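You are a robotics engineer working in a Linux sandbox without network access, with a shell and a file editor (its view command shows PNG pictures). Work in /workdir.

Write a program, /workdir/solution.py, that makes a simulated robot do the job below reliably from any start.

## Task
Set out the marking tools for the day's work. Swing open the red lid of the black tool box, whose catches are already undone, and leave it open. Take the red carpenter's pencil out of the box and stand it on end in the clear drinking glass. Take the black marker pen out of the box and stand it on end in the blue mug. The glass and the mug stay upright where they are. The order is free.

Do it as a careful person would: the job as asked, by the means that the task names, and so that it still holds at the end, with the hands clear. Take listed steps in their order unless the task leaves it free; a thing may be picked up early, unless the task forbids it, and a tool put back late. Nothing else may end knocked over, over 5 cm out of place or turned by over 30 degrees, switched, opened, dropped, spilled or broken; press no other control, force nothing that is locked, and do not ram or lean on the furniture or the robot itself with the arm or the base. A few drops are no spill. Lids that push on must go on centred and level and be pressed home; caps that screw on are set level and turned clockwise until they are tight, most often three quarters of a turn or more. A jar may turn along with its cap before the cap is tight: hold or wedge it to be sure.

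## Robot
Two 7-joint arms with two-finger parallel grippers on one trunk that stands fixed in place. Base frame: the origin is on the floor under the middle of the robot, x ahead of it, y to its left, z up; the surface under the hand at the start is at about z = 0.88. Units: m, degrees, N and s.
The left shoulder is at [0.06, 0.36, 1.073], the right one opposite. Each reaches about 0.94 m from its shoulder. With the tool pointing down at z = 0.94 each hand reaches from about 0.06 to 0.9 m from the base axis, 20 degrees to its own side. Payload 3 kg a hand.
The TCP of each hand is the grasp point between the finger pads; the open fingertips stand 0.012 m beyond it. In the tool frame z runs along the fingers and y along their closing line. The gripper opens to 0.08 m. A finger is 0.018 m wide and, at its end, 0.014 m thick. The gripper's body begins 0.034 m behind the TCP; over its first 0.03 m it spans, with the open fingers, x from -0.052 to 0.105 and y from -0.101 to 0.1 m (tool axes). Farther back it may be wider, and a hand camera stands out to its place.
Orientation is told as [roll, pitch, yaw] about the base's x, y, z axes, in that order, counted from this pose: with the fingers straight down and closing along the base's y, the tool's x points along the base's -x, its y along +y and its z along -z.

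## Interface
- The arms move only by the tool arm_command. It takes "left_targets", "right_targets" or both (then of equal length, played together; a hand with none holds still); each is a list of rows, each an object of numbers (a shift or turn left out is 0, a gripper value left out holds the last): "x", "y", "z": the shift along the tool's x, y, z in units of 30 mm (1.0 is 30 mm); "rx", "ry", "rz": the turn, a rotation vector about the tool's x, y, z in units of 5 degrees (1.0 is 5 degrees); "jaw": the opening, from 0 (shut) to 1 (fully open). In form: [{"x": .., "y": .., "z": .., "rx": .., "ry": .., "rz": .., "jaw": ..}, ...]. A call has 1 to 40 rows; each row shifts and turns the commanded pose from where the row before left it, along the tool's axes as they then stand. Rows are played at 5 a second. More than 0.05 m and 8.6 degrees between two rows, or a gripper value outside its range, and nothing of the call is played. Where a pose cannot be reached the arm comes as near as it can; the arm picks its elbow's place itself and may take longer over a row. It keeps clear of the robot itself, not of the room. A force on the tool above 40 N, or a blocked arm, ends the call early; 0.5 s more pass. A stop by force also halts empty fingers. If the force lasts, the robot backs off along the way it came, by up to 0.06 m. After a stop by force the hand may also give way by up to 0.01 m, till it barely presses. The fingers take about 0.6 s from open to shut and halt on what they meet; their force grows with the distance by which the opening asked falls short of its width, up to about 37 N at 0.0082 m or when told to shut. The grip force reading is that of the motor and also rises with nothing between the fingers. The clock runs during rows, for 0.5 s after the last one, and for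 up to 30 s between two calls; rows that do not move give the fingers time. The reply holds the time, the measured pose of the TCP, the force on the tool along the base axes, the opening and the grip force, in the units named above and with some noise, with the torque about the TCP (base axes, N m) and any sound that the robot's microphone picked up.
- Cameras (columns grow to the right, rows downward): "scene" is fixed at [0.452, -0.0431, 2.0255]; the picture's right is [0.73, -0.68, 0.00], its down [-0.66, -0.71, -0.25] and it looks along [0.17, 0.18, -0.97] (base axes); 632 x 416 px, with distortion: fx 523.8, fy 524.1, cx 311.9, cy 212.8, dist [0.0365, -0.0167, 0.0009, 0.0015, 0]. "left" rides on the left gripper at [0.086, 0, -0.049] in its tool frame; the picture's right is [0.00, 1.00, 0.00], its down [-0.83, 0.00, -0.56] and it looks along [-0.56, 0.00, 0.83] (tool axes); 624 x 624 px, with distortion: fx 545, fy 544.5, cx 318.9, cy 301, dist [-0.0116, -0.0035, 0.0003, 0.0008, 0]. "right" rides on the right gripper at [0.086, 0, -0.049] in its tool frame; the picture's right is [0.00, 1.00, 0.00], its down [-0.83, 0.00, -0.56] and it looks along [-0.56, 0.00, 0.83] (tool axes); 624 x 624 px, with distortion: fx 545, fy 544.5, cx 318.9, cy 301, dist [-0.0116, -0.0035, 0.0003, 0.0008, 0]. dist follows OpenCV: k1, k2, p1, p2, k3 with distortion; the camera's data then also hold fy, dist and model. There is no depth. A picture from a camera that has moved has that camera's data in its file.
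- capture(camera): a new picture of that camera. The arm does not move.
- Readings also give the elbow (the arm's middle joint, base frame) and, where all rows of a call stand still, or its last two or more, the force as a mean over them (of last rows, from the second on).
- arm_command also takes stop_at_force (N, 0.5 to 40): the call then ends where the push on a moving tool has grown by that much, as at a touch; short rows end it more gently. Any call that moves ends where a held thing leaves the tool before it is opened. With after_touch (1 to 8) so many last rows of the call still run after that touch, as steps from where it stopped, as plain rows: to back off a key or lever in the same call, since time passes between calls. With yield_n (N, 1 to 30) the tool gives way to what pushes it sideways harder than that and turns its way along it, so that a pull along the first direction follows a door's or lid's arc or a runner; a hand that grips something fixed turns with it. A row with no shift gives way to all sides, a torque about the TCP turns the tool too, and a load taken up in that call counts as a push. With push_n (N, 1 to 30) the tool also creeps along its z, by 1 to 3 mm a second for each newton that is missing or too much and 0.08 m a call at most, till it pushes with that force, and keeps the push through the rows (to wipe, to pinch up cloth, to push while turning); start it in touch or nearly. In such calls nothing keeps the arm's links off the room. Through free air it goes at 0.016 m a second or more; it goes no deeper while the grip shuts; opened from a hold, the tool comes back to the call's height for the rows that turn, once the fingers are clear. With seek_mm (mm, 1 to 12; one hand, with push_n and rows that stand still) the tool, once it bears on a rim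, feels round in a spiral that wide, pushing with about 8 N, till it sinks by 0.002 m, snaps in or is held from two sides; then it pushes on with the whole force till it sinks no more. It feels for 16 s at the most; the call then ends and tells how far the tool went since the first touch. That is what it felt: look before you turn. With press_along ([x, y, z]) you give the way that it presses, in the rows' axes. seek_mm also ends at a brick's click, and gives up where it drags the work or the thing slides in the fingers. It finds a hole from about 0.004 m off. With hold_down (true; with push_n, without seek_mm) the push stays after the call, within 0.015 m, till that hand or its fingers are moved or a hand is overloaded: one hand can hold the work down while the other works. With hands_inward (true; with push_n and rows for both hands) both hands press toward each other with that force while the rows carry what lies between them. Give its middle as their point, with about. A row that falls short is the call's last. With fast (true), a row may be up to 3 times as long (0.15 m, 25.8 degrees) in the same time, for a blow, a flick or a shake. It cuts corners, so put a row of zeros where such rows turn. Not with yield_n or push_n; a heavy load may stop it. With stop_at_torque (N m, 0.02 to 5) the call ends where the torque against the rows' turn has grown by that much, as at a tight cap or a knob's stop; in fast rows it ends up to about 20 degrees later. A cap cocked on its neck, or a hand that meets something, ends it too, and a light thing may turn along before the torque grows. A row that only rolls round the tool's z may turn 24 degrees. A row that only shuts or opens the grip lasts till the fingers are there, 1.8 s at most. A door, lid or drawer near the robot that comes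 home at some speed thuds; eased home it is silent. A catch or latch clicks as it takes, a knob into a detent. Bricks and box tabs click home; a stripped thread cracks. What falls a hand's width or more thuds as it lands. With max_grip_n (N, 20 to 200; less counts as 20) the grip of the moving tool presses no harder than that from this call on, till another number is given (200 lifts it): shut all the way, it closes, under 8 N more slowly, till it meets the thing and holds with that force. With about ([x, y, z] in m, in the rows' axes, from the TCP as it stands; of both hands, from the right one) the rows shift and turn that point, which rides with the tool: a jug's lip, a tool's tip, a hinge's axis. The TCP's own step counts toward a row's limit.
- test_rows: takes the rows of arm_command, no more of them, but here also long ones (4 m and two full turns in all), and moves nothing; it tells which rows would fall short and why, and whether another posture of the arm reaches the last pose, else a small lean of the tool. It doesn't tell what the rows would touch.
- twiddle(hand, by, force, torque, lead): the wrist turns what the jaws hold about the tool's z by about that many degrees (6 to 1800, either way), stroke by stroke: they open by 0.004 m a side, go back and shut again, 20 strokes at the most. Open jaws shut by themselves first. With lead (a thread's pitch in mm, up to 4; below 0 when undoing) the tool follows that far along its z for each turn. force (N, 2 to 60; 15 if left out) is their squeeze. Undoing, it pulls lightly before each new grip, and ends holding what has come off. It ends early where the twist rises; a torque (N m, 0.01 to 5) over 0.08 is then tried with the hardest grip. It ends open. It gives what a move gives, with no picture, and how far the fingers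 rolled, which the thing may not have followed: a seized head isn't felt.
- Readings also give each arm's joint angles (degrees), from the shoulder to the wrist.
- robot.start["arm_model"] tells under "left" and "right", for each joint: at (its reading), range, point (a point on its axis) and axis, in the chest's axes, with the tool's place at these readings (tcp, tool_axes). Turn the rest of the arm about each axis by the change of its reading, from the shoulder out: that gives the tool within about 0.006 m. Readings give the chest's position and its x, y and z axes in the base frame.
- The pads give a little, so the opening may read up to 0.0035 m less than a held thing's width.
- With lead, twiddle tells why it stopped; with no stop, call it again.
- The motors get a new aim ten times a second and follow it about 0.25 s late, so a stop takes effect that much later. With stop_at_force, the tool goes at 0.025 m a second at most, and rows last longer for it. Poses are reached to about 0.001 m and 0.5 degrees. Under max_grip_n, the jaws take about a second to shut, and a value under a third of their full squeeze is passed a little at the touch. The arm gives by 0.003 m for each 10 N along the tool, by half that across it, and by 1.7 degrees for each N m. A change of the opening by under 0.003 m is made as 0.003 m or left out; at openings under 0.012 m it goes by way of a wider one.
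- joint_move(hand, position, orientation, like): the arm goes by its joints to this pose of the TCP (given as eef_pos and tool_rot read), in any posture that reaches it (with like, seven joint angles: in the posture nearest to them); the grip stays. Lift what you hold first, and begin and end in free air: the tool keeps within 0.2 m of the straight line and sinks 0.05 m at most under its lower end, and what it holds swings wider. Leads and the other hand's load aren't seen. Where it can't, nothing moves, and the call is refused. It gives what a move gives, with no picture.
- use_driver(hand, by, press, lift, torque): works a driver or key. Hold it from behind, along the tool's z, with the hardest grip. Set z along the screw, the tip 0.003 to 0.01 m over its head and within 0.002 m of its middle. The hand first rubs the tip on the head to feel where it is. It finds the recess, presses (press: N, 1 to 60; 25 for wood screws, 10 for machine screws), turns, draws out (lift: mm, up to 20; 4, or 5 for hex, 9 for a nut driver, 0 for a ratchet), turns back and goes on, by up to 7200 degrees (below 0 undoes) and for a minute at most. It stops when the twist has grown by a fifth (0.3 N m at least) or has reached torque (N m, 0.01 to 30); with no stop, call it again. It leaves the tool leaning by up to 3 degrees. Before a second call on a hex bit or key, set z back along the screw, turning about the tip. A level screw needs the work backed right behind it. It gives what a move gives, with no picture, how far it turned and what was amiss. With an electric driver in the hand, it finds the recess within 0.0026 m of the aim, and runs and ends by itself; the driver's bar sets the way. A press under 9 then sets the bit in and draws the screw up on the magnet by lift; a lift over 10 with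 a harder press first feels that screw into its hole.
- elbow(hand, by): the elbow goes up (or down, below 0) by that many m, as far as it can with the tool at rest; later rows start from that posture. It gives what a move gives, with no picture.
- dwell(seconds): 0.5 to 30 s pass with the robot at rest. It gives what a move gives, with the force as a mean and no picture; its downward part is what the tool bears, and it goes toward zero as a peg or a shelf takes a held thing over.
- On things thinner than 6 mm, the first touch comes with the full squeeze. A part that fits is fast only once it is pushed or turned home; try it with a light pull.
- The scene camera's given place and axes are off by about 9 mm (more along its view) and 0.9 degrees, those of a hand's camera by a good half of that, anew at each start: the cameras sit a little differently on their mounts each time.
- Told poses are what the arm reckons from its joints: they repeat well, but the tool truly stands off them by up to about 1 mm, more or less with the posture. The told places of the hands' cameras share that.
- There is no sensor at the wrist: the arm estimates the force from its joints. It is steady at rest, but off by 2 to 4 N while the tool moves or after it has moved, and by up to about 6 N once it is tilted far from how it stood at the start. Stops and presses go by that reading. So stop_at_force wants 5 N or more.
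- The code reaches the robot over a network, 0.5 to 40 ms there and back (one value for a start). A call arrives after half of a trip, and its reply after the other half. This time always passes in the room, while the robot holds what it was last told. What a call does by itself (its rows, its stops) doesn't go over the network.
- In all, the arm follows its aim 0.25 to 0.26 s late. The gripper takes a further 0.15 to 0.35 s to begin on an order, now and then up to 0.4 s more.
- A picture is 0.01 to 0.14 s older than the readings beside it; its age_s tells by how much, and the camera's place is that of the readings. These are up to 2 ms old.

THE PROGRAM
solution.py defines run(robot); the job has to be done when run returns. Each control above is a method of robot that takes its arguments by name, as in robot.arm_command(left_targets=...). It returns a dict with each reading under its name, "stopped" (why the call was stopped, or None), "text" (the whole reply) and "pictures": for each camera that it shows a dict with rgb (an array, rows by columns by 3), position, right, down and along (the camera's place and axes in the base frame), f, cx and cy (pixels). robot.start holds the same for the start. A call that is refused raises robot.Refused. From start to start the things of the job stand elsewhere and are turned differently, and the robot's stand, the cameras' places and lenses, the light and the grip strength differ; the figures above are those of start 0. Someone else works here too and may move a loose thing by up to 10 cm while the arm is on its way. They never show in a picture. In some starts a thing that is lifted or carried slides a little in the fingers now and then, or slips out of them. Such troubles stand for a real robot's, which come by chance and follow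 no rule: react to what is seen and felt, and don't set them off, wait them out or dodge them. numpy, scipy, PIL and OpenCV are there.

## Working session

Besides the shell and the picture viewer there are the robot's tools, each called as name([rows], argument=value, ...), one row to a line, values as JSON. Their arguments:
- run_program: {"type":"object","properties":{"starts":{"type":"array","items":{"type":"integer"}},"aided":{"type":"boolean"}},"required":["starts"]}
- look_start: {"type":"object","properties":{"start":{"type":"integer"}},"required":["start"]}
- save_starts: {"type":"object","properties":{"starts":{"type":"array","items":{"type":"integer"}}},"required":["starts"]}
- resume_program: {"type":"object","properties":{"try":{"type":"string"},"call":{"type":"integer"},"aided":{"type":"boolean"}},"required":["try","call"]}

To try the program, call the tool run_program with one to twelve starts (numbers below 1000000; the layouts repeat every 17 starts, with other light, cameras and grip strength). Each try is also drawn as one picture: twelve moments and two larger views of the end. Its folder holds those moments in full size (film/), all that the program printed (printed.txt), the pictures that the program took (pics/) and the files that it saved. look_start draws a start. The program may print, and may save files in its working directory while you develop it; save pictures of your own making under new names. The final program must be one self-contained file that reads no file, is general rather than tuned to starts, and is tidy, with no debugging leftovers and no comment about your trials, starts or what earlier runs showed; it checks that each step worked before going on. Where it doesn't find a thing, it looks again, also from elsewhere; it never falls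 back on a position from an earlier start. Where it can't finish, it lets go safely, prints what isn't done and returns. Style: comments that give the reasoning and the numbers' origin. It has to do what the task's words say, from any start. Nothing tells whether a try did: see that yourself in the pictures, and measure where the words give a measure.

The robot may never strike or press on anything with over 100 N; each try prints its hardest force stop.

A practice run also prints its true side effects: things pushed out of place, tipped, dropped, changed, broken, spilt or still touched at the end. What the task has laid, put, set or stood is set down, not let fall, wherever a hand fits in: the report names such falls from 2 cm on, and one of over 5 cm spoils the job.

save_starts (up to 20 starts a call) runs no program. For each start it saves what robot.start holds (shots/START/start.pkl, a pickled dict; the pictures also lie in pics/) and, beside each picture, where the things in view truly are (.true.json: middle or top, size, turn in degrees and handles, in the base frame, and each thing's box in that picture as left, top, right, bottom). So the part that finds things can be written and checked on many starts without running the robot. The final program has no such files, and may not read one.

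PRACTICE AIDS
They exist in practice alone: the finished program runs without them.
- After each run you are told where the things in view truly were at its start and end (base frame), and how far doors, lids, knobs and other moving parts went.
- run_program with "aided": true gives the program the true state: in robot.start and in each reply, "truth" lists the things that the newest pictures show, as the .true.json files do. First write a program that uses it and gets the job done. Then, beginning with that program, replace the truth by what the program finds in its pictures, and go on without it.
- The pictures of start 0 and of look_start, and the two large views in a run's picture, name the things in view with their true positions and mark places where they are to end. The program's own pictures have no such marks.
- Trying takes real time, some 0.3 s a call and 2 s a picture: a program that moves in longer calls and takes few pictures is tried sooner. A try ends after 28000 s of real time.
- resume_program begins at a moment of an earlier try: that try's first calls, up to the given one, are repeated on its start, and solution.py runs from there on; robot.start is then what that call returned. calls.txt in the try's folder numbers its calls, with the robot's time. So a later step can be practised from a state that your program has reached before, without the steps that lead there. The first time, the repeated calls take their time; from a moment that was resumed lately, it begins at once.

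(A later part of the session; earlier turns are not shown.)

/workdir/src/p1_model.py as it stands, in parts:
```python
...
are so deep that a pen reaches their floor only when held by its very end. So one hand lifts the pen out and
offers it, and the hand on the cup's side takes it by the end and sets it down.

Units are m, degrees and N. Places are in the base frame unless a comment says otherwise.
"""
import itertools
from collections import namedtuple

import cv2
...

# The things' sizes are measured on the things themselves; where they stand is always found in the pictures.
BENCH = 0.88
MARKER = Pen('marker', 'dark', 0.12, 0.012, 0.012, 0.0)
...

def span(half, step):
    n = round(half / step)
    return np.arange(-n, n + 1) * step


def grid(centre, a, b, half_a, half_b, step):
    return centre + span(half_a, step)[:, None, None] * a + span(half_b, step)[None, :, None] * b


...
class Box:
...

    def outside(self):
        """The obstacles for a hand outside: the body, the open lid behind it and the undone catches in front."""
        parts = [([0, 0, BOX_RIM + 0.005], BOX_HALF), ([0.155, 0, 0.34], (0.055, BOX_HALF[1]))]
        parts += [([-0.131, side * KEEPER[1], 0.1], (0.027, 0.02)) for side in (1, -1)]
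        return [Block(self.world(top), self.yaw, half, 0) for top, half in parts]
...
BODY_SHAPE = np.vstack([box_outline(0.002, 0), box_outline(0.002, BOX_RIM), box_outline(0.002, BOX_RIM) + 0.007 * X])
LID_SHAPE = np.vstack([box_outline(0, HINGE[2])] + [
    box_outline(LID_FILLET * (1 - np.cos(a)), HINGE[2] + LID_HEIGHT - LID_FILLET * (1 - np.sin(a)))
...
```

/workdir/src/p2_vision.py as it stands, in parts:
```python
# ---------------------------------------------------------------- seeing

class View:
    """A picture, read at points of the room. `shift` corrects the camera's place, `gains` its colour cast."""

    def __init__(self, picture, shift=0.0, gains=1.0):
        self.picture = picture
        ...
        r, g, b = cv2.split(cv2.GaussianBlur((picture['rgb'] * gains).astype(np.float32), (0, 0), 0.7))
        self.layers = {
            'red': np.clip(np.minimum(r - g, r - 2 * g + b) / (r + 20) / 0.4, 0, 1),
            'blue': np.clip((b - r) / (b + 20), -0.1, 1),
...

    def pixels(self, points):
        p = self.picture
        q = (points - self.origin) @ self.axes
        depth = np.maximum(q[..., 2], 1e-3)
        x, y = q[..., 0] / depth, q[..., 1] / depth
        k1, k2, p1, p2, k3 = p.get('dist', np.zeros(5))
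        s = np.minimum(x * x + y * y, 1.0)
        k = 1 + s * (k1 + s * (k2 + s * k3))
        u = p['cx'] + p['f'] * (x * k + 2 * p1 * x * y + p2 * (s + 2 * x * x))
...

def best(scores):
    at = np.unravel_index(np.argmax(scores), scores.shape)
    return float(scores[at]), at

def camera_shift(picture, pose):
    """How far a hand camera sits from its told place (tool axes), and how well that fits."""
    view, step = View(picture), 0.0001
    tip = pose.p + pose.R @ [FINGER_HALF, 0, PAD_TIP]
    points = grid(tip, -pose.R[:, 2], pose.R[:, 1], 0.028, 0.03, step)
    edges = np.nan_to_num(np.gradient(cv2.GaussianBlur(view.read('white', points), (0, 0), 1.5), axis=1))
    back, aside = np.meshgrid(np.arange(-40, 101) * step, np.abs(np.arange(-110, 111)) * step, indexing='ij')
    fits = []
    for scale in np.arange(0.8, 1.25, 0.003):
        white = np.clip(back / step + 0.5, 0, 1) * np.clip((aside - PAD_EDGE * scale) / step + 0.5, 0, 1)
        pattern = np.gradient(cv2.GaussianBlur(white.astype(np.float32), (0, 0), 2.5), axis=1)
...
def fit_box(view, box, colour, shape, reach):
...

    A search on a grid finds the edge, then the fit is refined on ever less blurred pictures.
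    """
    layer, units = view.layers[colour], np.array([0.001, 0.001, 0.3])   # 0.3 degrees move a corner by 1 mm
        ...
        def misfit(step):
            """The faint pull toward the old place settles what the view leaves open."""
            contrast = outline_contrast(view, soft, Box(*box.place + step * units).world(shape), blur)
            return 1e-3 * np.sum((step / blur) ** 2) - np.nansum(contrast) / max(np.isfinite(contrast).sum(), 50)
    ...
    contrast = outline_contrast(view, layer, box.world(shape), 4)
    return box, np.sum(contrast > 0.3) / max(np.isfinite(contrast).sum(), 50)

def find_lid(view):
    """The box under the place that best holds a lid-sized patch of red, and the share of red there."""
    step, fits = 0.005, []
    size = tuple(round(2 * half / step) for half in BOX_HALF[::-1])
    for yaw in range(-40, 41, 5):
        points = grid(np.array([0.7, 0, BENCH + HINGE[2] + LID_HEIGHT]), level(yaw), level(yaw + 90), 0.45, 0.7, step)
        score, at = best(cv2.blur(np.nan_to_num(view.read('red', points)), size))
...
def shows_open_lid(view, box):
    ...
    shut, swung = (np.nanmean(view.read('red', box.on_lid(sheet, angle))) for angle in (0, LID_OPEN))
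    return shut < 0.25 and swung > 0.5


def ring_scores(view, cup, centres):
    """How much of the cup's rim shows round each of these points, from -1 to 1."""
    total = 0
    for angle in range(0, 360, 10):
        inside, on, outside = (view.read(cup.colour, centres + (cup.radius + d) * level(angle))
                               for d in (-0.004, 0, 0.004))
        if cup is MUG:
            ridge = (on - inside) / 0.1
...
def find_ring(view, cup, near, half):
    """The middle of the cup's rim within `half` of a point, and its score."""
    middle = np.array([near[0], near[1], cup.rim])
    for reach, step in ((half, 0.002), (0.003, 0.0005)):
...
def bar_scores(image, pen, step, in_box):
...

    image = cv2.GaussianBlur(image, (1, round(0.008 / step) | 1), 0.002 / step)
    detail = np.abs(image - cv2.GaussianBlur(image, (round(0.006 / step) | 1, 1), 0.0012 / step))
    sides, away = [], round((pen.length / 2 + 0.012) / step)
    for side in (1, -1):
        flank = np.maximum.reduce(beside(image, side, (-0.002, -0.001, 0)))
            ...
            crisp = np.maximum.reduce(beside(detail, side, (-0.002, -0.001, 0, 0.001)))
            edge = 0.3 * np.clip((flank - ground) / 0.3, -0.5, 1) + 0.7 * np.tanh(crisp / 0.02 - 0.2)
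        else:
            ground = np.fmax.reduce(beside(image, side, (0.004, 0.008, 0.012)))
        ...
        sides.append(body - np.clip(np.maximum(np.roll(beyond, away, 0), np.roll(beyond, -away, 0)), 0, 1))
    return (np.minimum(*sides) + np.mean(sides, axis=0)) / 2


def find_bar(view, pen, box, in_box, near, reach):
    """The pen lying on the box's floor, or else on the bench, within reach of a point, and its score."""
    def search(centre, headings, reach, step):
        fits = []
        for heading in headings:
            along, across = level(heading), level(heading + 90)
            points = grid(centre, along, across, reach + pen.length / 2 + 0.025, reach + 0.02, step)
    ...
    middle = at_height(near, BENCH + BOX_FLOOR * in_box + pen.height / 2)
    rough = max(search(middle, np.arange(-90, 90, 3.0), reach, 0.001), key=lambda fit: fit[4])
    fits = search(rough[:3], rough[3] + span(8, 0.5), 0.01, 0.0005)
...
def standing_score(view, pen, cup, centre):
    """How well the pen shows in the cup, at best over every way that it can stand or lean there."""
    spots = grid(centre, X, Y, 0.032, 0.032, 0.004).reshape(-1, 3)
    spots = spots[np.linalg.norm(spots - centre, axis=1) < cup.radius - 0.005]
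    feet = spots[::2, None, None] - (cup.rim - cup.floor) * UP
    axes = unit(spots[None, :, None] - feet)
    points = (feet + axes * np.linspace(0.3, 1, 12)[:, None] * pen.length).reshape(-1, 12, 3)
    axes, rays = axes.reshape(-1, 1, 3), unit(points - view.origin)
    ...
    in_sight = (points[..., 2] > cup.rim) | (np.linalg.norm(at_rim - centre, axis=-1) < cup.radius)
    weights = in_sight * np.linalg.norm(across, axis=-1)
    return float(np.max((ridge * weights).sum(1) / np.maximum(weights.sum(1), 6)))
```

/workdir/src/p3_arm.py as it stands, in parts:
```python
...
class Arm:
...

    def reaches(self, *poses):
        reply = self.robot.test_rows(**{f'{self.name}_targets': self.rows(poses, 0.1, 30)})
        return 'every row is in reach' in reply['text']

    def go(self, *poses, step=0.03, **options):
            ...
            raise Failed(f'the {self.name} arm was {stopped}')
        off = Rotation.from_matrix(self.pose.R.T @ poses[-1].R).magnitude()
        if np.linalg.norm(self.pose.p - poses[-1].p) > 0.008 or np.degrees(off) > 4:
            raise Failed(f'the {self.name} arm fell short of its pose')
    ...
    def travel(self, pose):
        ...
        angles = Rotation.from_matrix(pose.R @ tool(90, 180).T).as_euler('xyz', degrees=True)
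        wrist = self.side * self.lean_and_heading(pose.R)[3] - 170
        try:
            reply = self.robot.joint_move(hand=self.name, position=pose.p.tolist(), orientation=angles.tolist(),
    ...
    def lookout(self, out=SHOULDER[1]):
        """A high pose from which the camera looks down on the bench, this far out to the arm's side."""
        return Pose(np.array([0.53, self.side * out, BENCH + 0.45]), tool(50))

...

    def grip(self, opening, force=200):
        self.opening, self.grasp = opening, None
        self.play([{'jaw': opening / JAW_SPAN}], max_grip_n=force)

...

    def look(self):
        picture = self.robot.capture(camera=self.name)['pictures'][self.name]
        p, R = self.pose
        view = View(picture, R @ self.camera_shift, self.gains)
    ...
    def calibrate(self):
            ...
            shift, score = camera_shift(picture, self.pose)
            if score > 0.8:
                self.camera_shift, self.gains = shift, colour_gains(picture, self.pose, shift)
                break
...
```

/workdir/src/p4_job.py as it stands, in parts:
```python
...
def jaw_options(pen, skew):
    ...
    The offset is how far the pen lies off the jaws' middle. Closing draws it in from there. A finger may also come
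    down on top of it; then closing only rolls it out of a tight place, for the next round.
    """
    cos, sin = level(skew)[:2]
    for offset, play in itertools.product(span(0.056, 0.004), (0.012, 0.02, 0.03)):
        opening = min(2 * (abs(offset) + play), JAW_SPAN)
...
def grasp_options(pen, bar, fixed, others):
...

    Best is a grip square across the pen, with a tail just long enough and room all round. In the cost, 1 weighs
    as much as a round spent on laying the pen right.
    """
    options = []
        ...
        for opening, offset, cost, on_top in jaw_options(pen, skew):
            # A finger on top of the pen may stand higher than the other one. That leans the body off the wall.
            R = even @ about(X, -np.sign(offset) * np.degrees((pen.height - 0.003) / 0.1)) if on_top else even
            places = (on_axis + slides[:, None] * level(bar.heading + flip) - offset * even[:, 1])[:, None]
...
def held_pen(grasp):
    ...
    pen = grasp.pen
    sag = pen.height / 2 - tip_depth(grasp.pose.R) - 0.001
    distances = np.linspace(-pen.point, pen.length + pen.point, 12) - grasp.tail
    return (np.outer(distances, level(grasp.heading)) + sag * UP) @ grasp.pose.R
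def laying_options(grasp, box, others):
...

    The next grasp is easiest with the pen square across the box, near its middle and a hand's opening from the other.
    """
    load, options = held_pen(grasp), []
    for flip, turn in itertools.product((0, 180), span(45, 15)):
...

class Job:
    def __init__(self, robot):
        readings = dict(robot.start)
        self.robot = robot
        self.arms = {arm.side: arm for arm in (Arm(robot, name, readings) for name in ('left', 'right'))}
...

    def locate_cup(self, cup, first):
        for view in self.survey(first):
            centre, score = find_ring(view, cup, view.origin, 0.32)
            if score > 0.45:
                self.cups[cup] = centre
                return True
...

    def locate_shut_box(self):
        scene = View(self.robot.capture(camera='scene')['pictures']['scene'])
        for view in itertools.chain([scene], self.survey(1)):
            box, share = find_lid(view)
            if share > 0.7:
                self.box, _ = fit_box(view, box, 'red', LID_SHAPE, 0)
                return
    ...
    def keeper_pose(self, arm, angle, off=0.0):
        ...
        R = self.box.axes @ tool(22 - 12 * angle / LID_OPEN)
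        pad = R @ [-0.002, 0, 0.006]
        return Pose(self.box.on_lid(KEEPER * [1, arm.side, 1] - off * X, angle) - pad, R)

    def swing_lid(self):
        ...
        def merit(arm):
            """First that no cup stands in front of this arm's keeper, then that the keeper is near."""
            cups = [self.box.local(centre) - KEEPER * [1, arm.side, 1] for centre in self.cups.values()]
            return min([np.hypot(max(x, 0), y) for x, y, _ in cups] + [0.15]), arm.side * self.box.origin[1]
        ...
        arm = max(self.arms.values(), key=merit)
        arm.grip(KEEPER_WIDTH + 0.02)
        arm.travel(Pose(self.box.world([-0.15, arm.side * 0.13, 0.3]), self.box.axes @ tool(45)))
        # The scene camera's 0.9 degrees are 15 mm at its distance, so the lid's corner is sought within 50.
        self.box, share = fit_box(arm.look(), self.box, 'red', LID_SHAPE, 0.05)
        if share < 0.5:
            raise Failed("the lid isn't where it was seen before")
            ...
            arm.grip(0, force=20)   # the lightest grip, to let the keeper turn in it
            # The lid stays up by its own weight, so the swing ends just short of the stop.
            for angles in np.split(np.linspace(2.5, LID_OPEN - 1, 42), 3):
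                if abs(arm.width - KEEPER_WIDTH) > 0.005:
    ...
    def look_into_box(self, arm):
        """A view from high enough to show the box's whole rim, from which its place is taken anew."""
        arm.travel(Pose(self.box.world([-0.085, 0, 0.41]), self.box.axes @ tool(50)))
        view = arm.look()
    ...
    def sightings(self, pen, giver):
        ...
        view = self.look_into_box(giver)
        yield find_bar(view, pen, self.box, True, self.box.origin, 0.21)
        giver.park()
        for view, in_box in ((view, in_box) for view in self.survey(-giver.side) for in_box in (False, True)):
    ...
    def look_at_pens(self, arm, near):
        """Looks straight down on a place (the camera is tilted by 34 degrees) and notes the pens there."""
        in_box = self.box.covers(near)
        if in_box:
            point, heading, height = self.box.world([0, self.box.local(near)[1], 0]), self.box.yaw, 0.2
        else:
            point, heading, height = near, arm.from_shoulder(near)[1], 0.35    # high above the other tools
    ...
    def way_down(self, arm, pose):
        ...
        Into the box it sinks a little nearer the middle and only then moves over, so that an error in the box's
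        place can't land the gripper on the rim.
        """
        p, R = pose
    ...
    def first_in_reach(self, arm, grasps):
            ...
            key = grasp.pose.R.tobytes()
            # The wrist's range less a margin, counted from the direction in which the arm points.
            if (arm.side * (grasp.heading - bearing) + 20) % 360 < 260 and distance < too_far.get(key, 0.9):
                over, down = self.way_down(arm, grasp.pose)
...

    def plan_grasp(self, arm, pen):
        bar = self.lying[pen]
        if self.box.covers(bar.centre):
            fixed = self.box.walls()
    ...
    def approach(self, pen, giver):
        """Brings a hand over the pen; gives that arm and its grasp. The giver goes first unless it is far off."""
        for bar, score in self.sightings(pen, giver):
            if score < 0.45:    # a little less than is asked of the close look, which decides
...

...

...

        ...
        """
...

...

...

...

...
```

run_program(starts=[51,52,53,56,57,58], aided=true)

```text
start 51: the program ran to its end; ended at 408 s after 200 calls; force stops 0; side effects: none; picture: runs/020_start51/film.png
truly, at the start (base frame, m): tool box lid middle [0.727, 0.1, 1.044], turned to -0.0 degrees (shut 0.0, open 105.0); tumbler middle [0.6, 0.432, 0.926], turned 143.0 degrees; mug middle [0.639, -0.284, 0.927], turned 168.0 degrees; left tool box catch middle [0.602, 0.212, 0.96], turned to 100.0 degrees (shut 0.0, open 100.0)
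truly, at the end (base frame, m): tool box lid middle [0.902, 0.102, 1.099], turned to 105.0 degrees (shut 0.0, open 105.0); carpenter pencil middle [0.602, 0.433, 0.967], turned -114.0 degrees; tumbler middle [0.6, 0.432, 0.926], turned 143.0 degrees; marker pen middle [0.66, -0.285, 0.947], turned 135.0 degrees; mug middle [0.639, -0.284, 0.927], turned 168.0 degrees; left tool box catch middle [0.602, 0.214, 0.96], turned to 100.0 degrees (shut 0.0, open 100.0); bench drill chuck middle [0.9, -0.317, 1.096], turned to -0.0 degrees (shut 0.0, open 360.0); bench drill middle [0.869, -0.401, 1.032], turned 70.0 degrees
truly, parts that move: tool box lid turns from 0 (shut) to 105 (open) degrees: -0 at the start, -0 to 105 on the way, 105 at the end; left tool box catch turns from 0 (shut) to 100 (open) degrees: 100 at the start, 100 to 100 on the way, 100 at the end; bench drill direction switch slides from -4 (shut) to 4 (open) mm: 4 at the start, 4 to 4 on the way, 4 at the end; bench drill chuck turns from 0 (shut) to 360 (open) degrees: -0 at the start, -0 to -0 on the way, -0 at the end; bench drill trigger slides from 0 (shut) to 7 (open) mm: -0 at the start, -0 to -0 on the way, -0 at the end; right tool box catch turns from 0 (shut) to 100 (open) degrees: 100 at the start, 100 to 100 on the way, 100 at the end; dowel slides from 0 (shut) to 14 (open) mm: 0 at the start, 0 to 0 on the way, 0 at the end; first old screw head turns from 0 (shut) to 360 (open) degrees: 0 at the start, 0 to 0 on the way, 0 at the end
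the right arm was stopped: the held thing left the tool (injected)
the right arm was stopped: the held thing left the tool (injected)
the fingers came up without the pencil
The lid is open and both pens stand in their cups.

start 52: the program ran to its end; ended at 333 s after 157 calls; force stops 0; side effects: none; picture: runs/020_start52/film.png
truly, at the start (base frame, m): tool box lid middle [0.727, 0.05, 1.044], turned to -0.0 degrees (shut 0.0, open 105.0); tumbler middle [0.691, 0.548, 0.926], turned 8.0 degrees; mug middle [0.684, -0.451, 0.927], turned 45.0 degrees; right tool box catch middle [0.602, -0.062, 0.96], turned to 100.0 degrees (shut 0.0, open 100.0)
truly, at the end (base frame, m): tool box lid middle [0.902, 0.054, 1.099], turned to 105.0 degrees (shut 0.0, open 105.0); carpenter pencil middle [0.69, 0.549, 0.967], turned 0.0 degrees; tumbler middle [0.691, 0.548, 0.926], turned 8.0 degrees; marker pen middle [0.673, -0.466, 0.947], turned 135.0 degrees; mug middle [0.684, -0.451, 0.927], turned 45.0 degrees; left tool box catch middle [0.602, 0.165, 0.96], turned to 100.0 degrees (shut 0.0, open 100.0); bench drill chuck middle [0.9, -0.367, 1.096], turned to -0.0 degrees (shut 0.0, open 360.0)
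truly, parts that move: tool box lid turns from 0 (shut) to 105 (open) degrees: -0 at the start, -0 to 105 on the way, 105 at the end; right tool box catch turns from 0 (shut) to 100 (open) degrees: 100 at the start, 100 to 100 on the way, 100 at the end; left tool box catch turns from 0 (shut) to 100 (open) degrees: 100 at the start, 100 to 100 on the way, 100 at the end; bench drill chuck turns from 0 (shut) to 360 (open) degrees: -0 at the start, -0 to -0 on the way, -0 at the end; dowel slides from 0 (shut) to 14 (open) mm: 0 at the start, 0 to 0 on the way, 0 at the end; first old screw head turns from 0 (shut) to 360 (open) degrees: 0 at the start, 0 to 0 on the way, 0 at the end; bench drill direction switch slides from -4 (shut) to 4 (open) mm: 4 at the start, 4 to 4 on the way, 4 at the end; bench drill trigger slides from 0 (shut) to 7 (open) mm: -0 at the start, -0 to -0 on the way, -0 at the end
the left arm was stopped: the held thing left the tool (injected)
the right arm was stopped: the held thing left the tool (injected)
The lid is open and both pens stand in their cups.

start 53: the program ran to its end; ended at 303 s after 145 calls; force stops 0; side effects: none; picture: runs/020_start53/film.png
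truly, at the start (base frame, m): tool box lid middle [0.727, 0.05, 1.044], turned to -0.0 degrees (shut 0.0, open 105.0); tumbler middle [0.567, 0.582, 0.926], turned 64.0 degrees; mug middle [0.692, -0.323, 0.927], turned 35.0 degrees; left tool box catch middle [0.602, 0.162, 0.96], turned to 100.0 degrees (shut 0.0, open 100.0)
truly, at the end (base frame, m): tool box lid middle [0.912, 0.06, 1.099], turned to 105.0 degrees (shut 0.0, open 105.0); carpenter pencil middle [0.565, 0.579, 0.967], turned -180.0 degrees; tumbler middle [0.567, 0.582, 0.926], turned 64.0 degrees; marker pen middle [0.68, -0.311, 0.947], turned 180.0 degrees; mug middle [0.692, -0.323, 0.927], turned 35.0 degrees; left tool box catch middle [0.607, 0.16, 0.96], turned to 100.0 degrees (shut 0.0, open 100.0); bench drill chuck middle [0.9, -0.367, 1.096], turned to -0.0 degrees (shut 0.0, open 360.0)
truly, parts that move: tool box lid turns from 0 (shut) to 105 (open) degrees: -0 at the start, -0 to 105 on the way, 105 at the end; left tool box catch turns from 0 (shut) to 100 (open) degrees: 100 at the start, 100 to 100 on the way, 100 at the end; bench drill chuck turns from 0 (shut) to 360 (open) degrees: -0 at the start, -0 to -0 on the way, -0 at the end; right tool box catch turns from 0 (shut) to 100 (open) degrees: 100 at the start, 100 to 100 on the way, 100 at the end; dowel slides from 0 (shut) to 14 (open) mm: 0 at the start, 0 to 0 on the way, 0 at the end; first old screw head turns from 0 (shut) to 360 (open) degrees: 0 at the start, 0 to 0 on the way, 0 at the end; bench impact driver chuck turns from 0 (shut) to 360 (open) degrees: -0 at the start, -0 to -0 on the way, -0 at the end; bench impact driver trigger slides from 0 (shut) to 7 (open) mm: -0 at the start, -0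 to -0 on the way, -0 at the end
the right arm was stopped: the held thing left the tool (injected)
the left arm was stopped: the held thing left the tool (injected)
The lid is open and both pens stand in their cups.

start 56: the program ran to its end; ended at 280 s after 134 calls; force stops 0; side effects: none; picture: runs/020_start56/film.png
truly, at the start (base frame, m): tool box lid middle [0.727, 0.05, 1.044], turned to -0.0 degrees (shut 0.0, open 105.0); tumbler middle [0.652, 0.339, 0.926], turned -65.0 degrees; mug middle [0.664, -0.31, 0.927], turned -21.0 degrees
truly, at the end (base frame, m): tool box lid middle [0.901, 0.054, 1.099], turned to 105.0 degrees (shut 0.0, open 105.0); carpenter pencil middle [0.651, 0.34, 0.967], turned -49.0 degrees; tumbler middle [0.652, 0.339, 0.926], turned -65.0 degrees; marker pen middle [0.646, -0.305, 0.947], turned 90.0 degrees; mug middle [0.664, -0.31, 0.927], turned -21.0 degrees; left tool box catch middle [0.601, 0.166, 0.96], turned to 100.0 degrees (shut 0.0, open 100.0); bench drill chuck middle [0.9, -0.367, 1.096], turned to -0.0 degrees (shut 0.0, open 360.0)
truly, parts that move: tool box lid turns from 0 (shut) to 105 (open) degrees: -0 at the start, -0 to 105 on the way, 105 at the end; left tool box catch turns from 0 (shut) to 100 (open) degrees: 100 at the start, 100 to 100 on the way, 100 at the end; bench drill chuck turns from 0 (shut) to 360 (open) degrees: -0 at the start, -0 to -0 on the way, -0 at the end; right tool box catch turns from 0 (shut) to 100 (open) degrees: 100 at the start, 100 to 100 on the way, 100 at the end; dowel slides from 0 (shut) to 14 (open) mm: 0 at the start, 0 to 0 on the way, 0 at the end; first old screw head turns from 0 (shut) to 360 (open) degrees: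 0 at the start, 0 to 0 on the way, 0 at the end; bench drill direction switch slides from -4 (shut) to 4 (open) mm: 4 at the start, 4 to 4 on the way, 4 at the end; bench drill trigger slides from 0 (shut) to 7 (open) mm: -0 at the start, -0 to -0 on the way, -0 at the end
the right arm was stopped: the held thing left the tool (injected)
the right arm was stopped: the held thing left the tool (injected)
The lid is open and both pens stand in their cups.

start 57: the program ran to its end; ended at 276 s after 139 calls; force stops 0; side effects: none; picture: runs/020_start57/film.png
truly, at the start (base frame, m): tool box lid middle [0.777, 0.05, 1.044], turned to -0.0 degrees (shut 0.0, open 105.0); tumbler middle [0.699, 0.401, 0.926], turned -130.0 degrees; mug middle [0.767, -0.4, 0.927], turned -62.0 degrees
truly, at the end (base frame, m): tool box lid middle [0.948, 0.051, 1.099], turned to 105.0 degrees (shut 0.0, open 105.0); carpenter pencil middle [0.698, 0.4, 0.967], turned 90.0 degrees; tumbler middle [0.699, 0.401, 0.926], turned -130.0 degrees; marker pen middle [0.761, -0.38, 0.947], turned 45.0 degrees; mug middle [0.767, -0.4, 0.927], turned -62.0 degrees; left tool box catch middle [0.647, 0.161, 0.96], turned to 100.0 degrees (shut 0.0, open 100.0)
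truly, parts that move: tool box lid turns from 0 (shut) to 105 (open) degrees: -0 at the start, -0 to 105 on the way, 105 at the end; left tool box catch turns from 0 (shut) to 100 (open) degrees: 100 at the start, 100 to 100 on the way, 100 at the end; right tool box catch turns from 0 (shut) to 100 (open) degrees: 100 at the start, 100 to 100 on the way, 100 at the end; dowel slides from 0 (shut) to 14 (open) mm: 0 at the start, 0 to 0 on the way, 0 at the end; bench drill chuck turns from 0 (shut) to 360 (open) degrees: -0 at the start, -0 to -0 on the way, -0 at the end; bench drill direction switch slides from -4 (shut) to 4 (open) mm: 4 at the start, 4 to 4 on the way, 4 at the end; first old screw head turns from 0 (shut) to 360 (open) degrees: 0 at the start, 0 to 0 on the way, 0 at the end; cam lock turns from 0 (shut) to 180 (open) degrees: 0 at the start, 0 to 0 on the way, 0 at the end
the right arm was stopped: the held thing left the tool (injected)
the right arm was stopped: the held thing left the tool (injected)
The lid is open and both pens stand in their cups.

start 58: the program ran to its end; ended at 393 s after 174 calls; force stops 0; side effects: none; picture: runs/020_start58/film.png
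truly, at the start (base frame, m): tool box lid middle [0.727, 0.05, 1.044], turned to -0.0 degrees (shut 0.0, open 105.0); tumbler middle [0.711, 0.462, 0.926], turned 135.0 degrees; mug middle [0.726, -0.473, 0.927], turned 28.0 degrees
truly, at the end (base frame, m): tool box lid middle [0.901, 0.053, 1.099], turned to 105.0 degrees (shut 0.0, open 105.0); carpenter pencil middle [0.714, 0.459, 0.967], turned -90.0 degrees; tumbler middle [0.711, 0.462, 0.926], turned 135.0 degrees; marker pen middle [0.711, -0.481, 0.947], turned 135.0 degrees; mug middle [0.726, -0.473, 0.927], turned 28.0 degrees; left tool box catch middle [0.602, 0.166, 0.96], turned to 100.0 degrees (shut 0.0, open 100.0); bench drill direction switch middle [0.868, -0.444, 1.067], slid to 0.004 (shut -0.004, open 0.004); bench drill chuck middle [0.9, -0.367, 1.096], turned to -0.0 degrees (shut 0.0, open 360.0)
truly, parts that move: tool box lid turns from 0 (shut) to 105 (open) degrees: -0 at the start, -0 to 105 on the way, 105 at the end; left tool box catch turns from 0 (shut) to 100 (open) degrees: 100 at the start, 100 to 100 on the way, 100 at the end; bench drill direction switch slides from -4 (shut) to 4 (open) mm: 4 at the start, 4 to 4 on the way, 4 at the end; bench drill chuck turns from 0 (shut) to 360 (open) degrees: -0 at the start, -0 to -0 on the way, -0 at the end; right tool box catch turns from 0 (shut) to 100 (open) degrees: 100 at the start, 100 to 100 on the way, 100 at the end; dowel slides from 0 (shut) to 14 (open) mm: 0 at the start, 0 to 0 on the way, 0 at the end; first old screw head turns from 0 (shut) to 360 (open) degrees: 0 at the start, 0 to 0 on the way, 0 at the end; cam lock turns from 0 (shut) to 180 (open) degrees: 0 at the start, 0 to 0 on the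 way, 0 at the end
the fingers came up without the marker
the left arm was stopped: the held thing left the tool (injected)
the right arm was stopped: the held thing left the tool (injected)
The lid is open and both pens stand in their cups.
```

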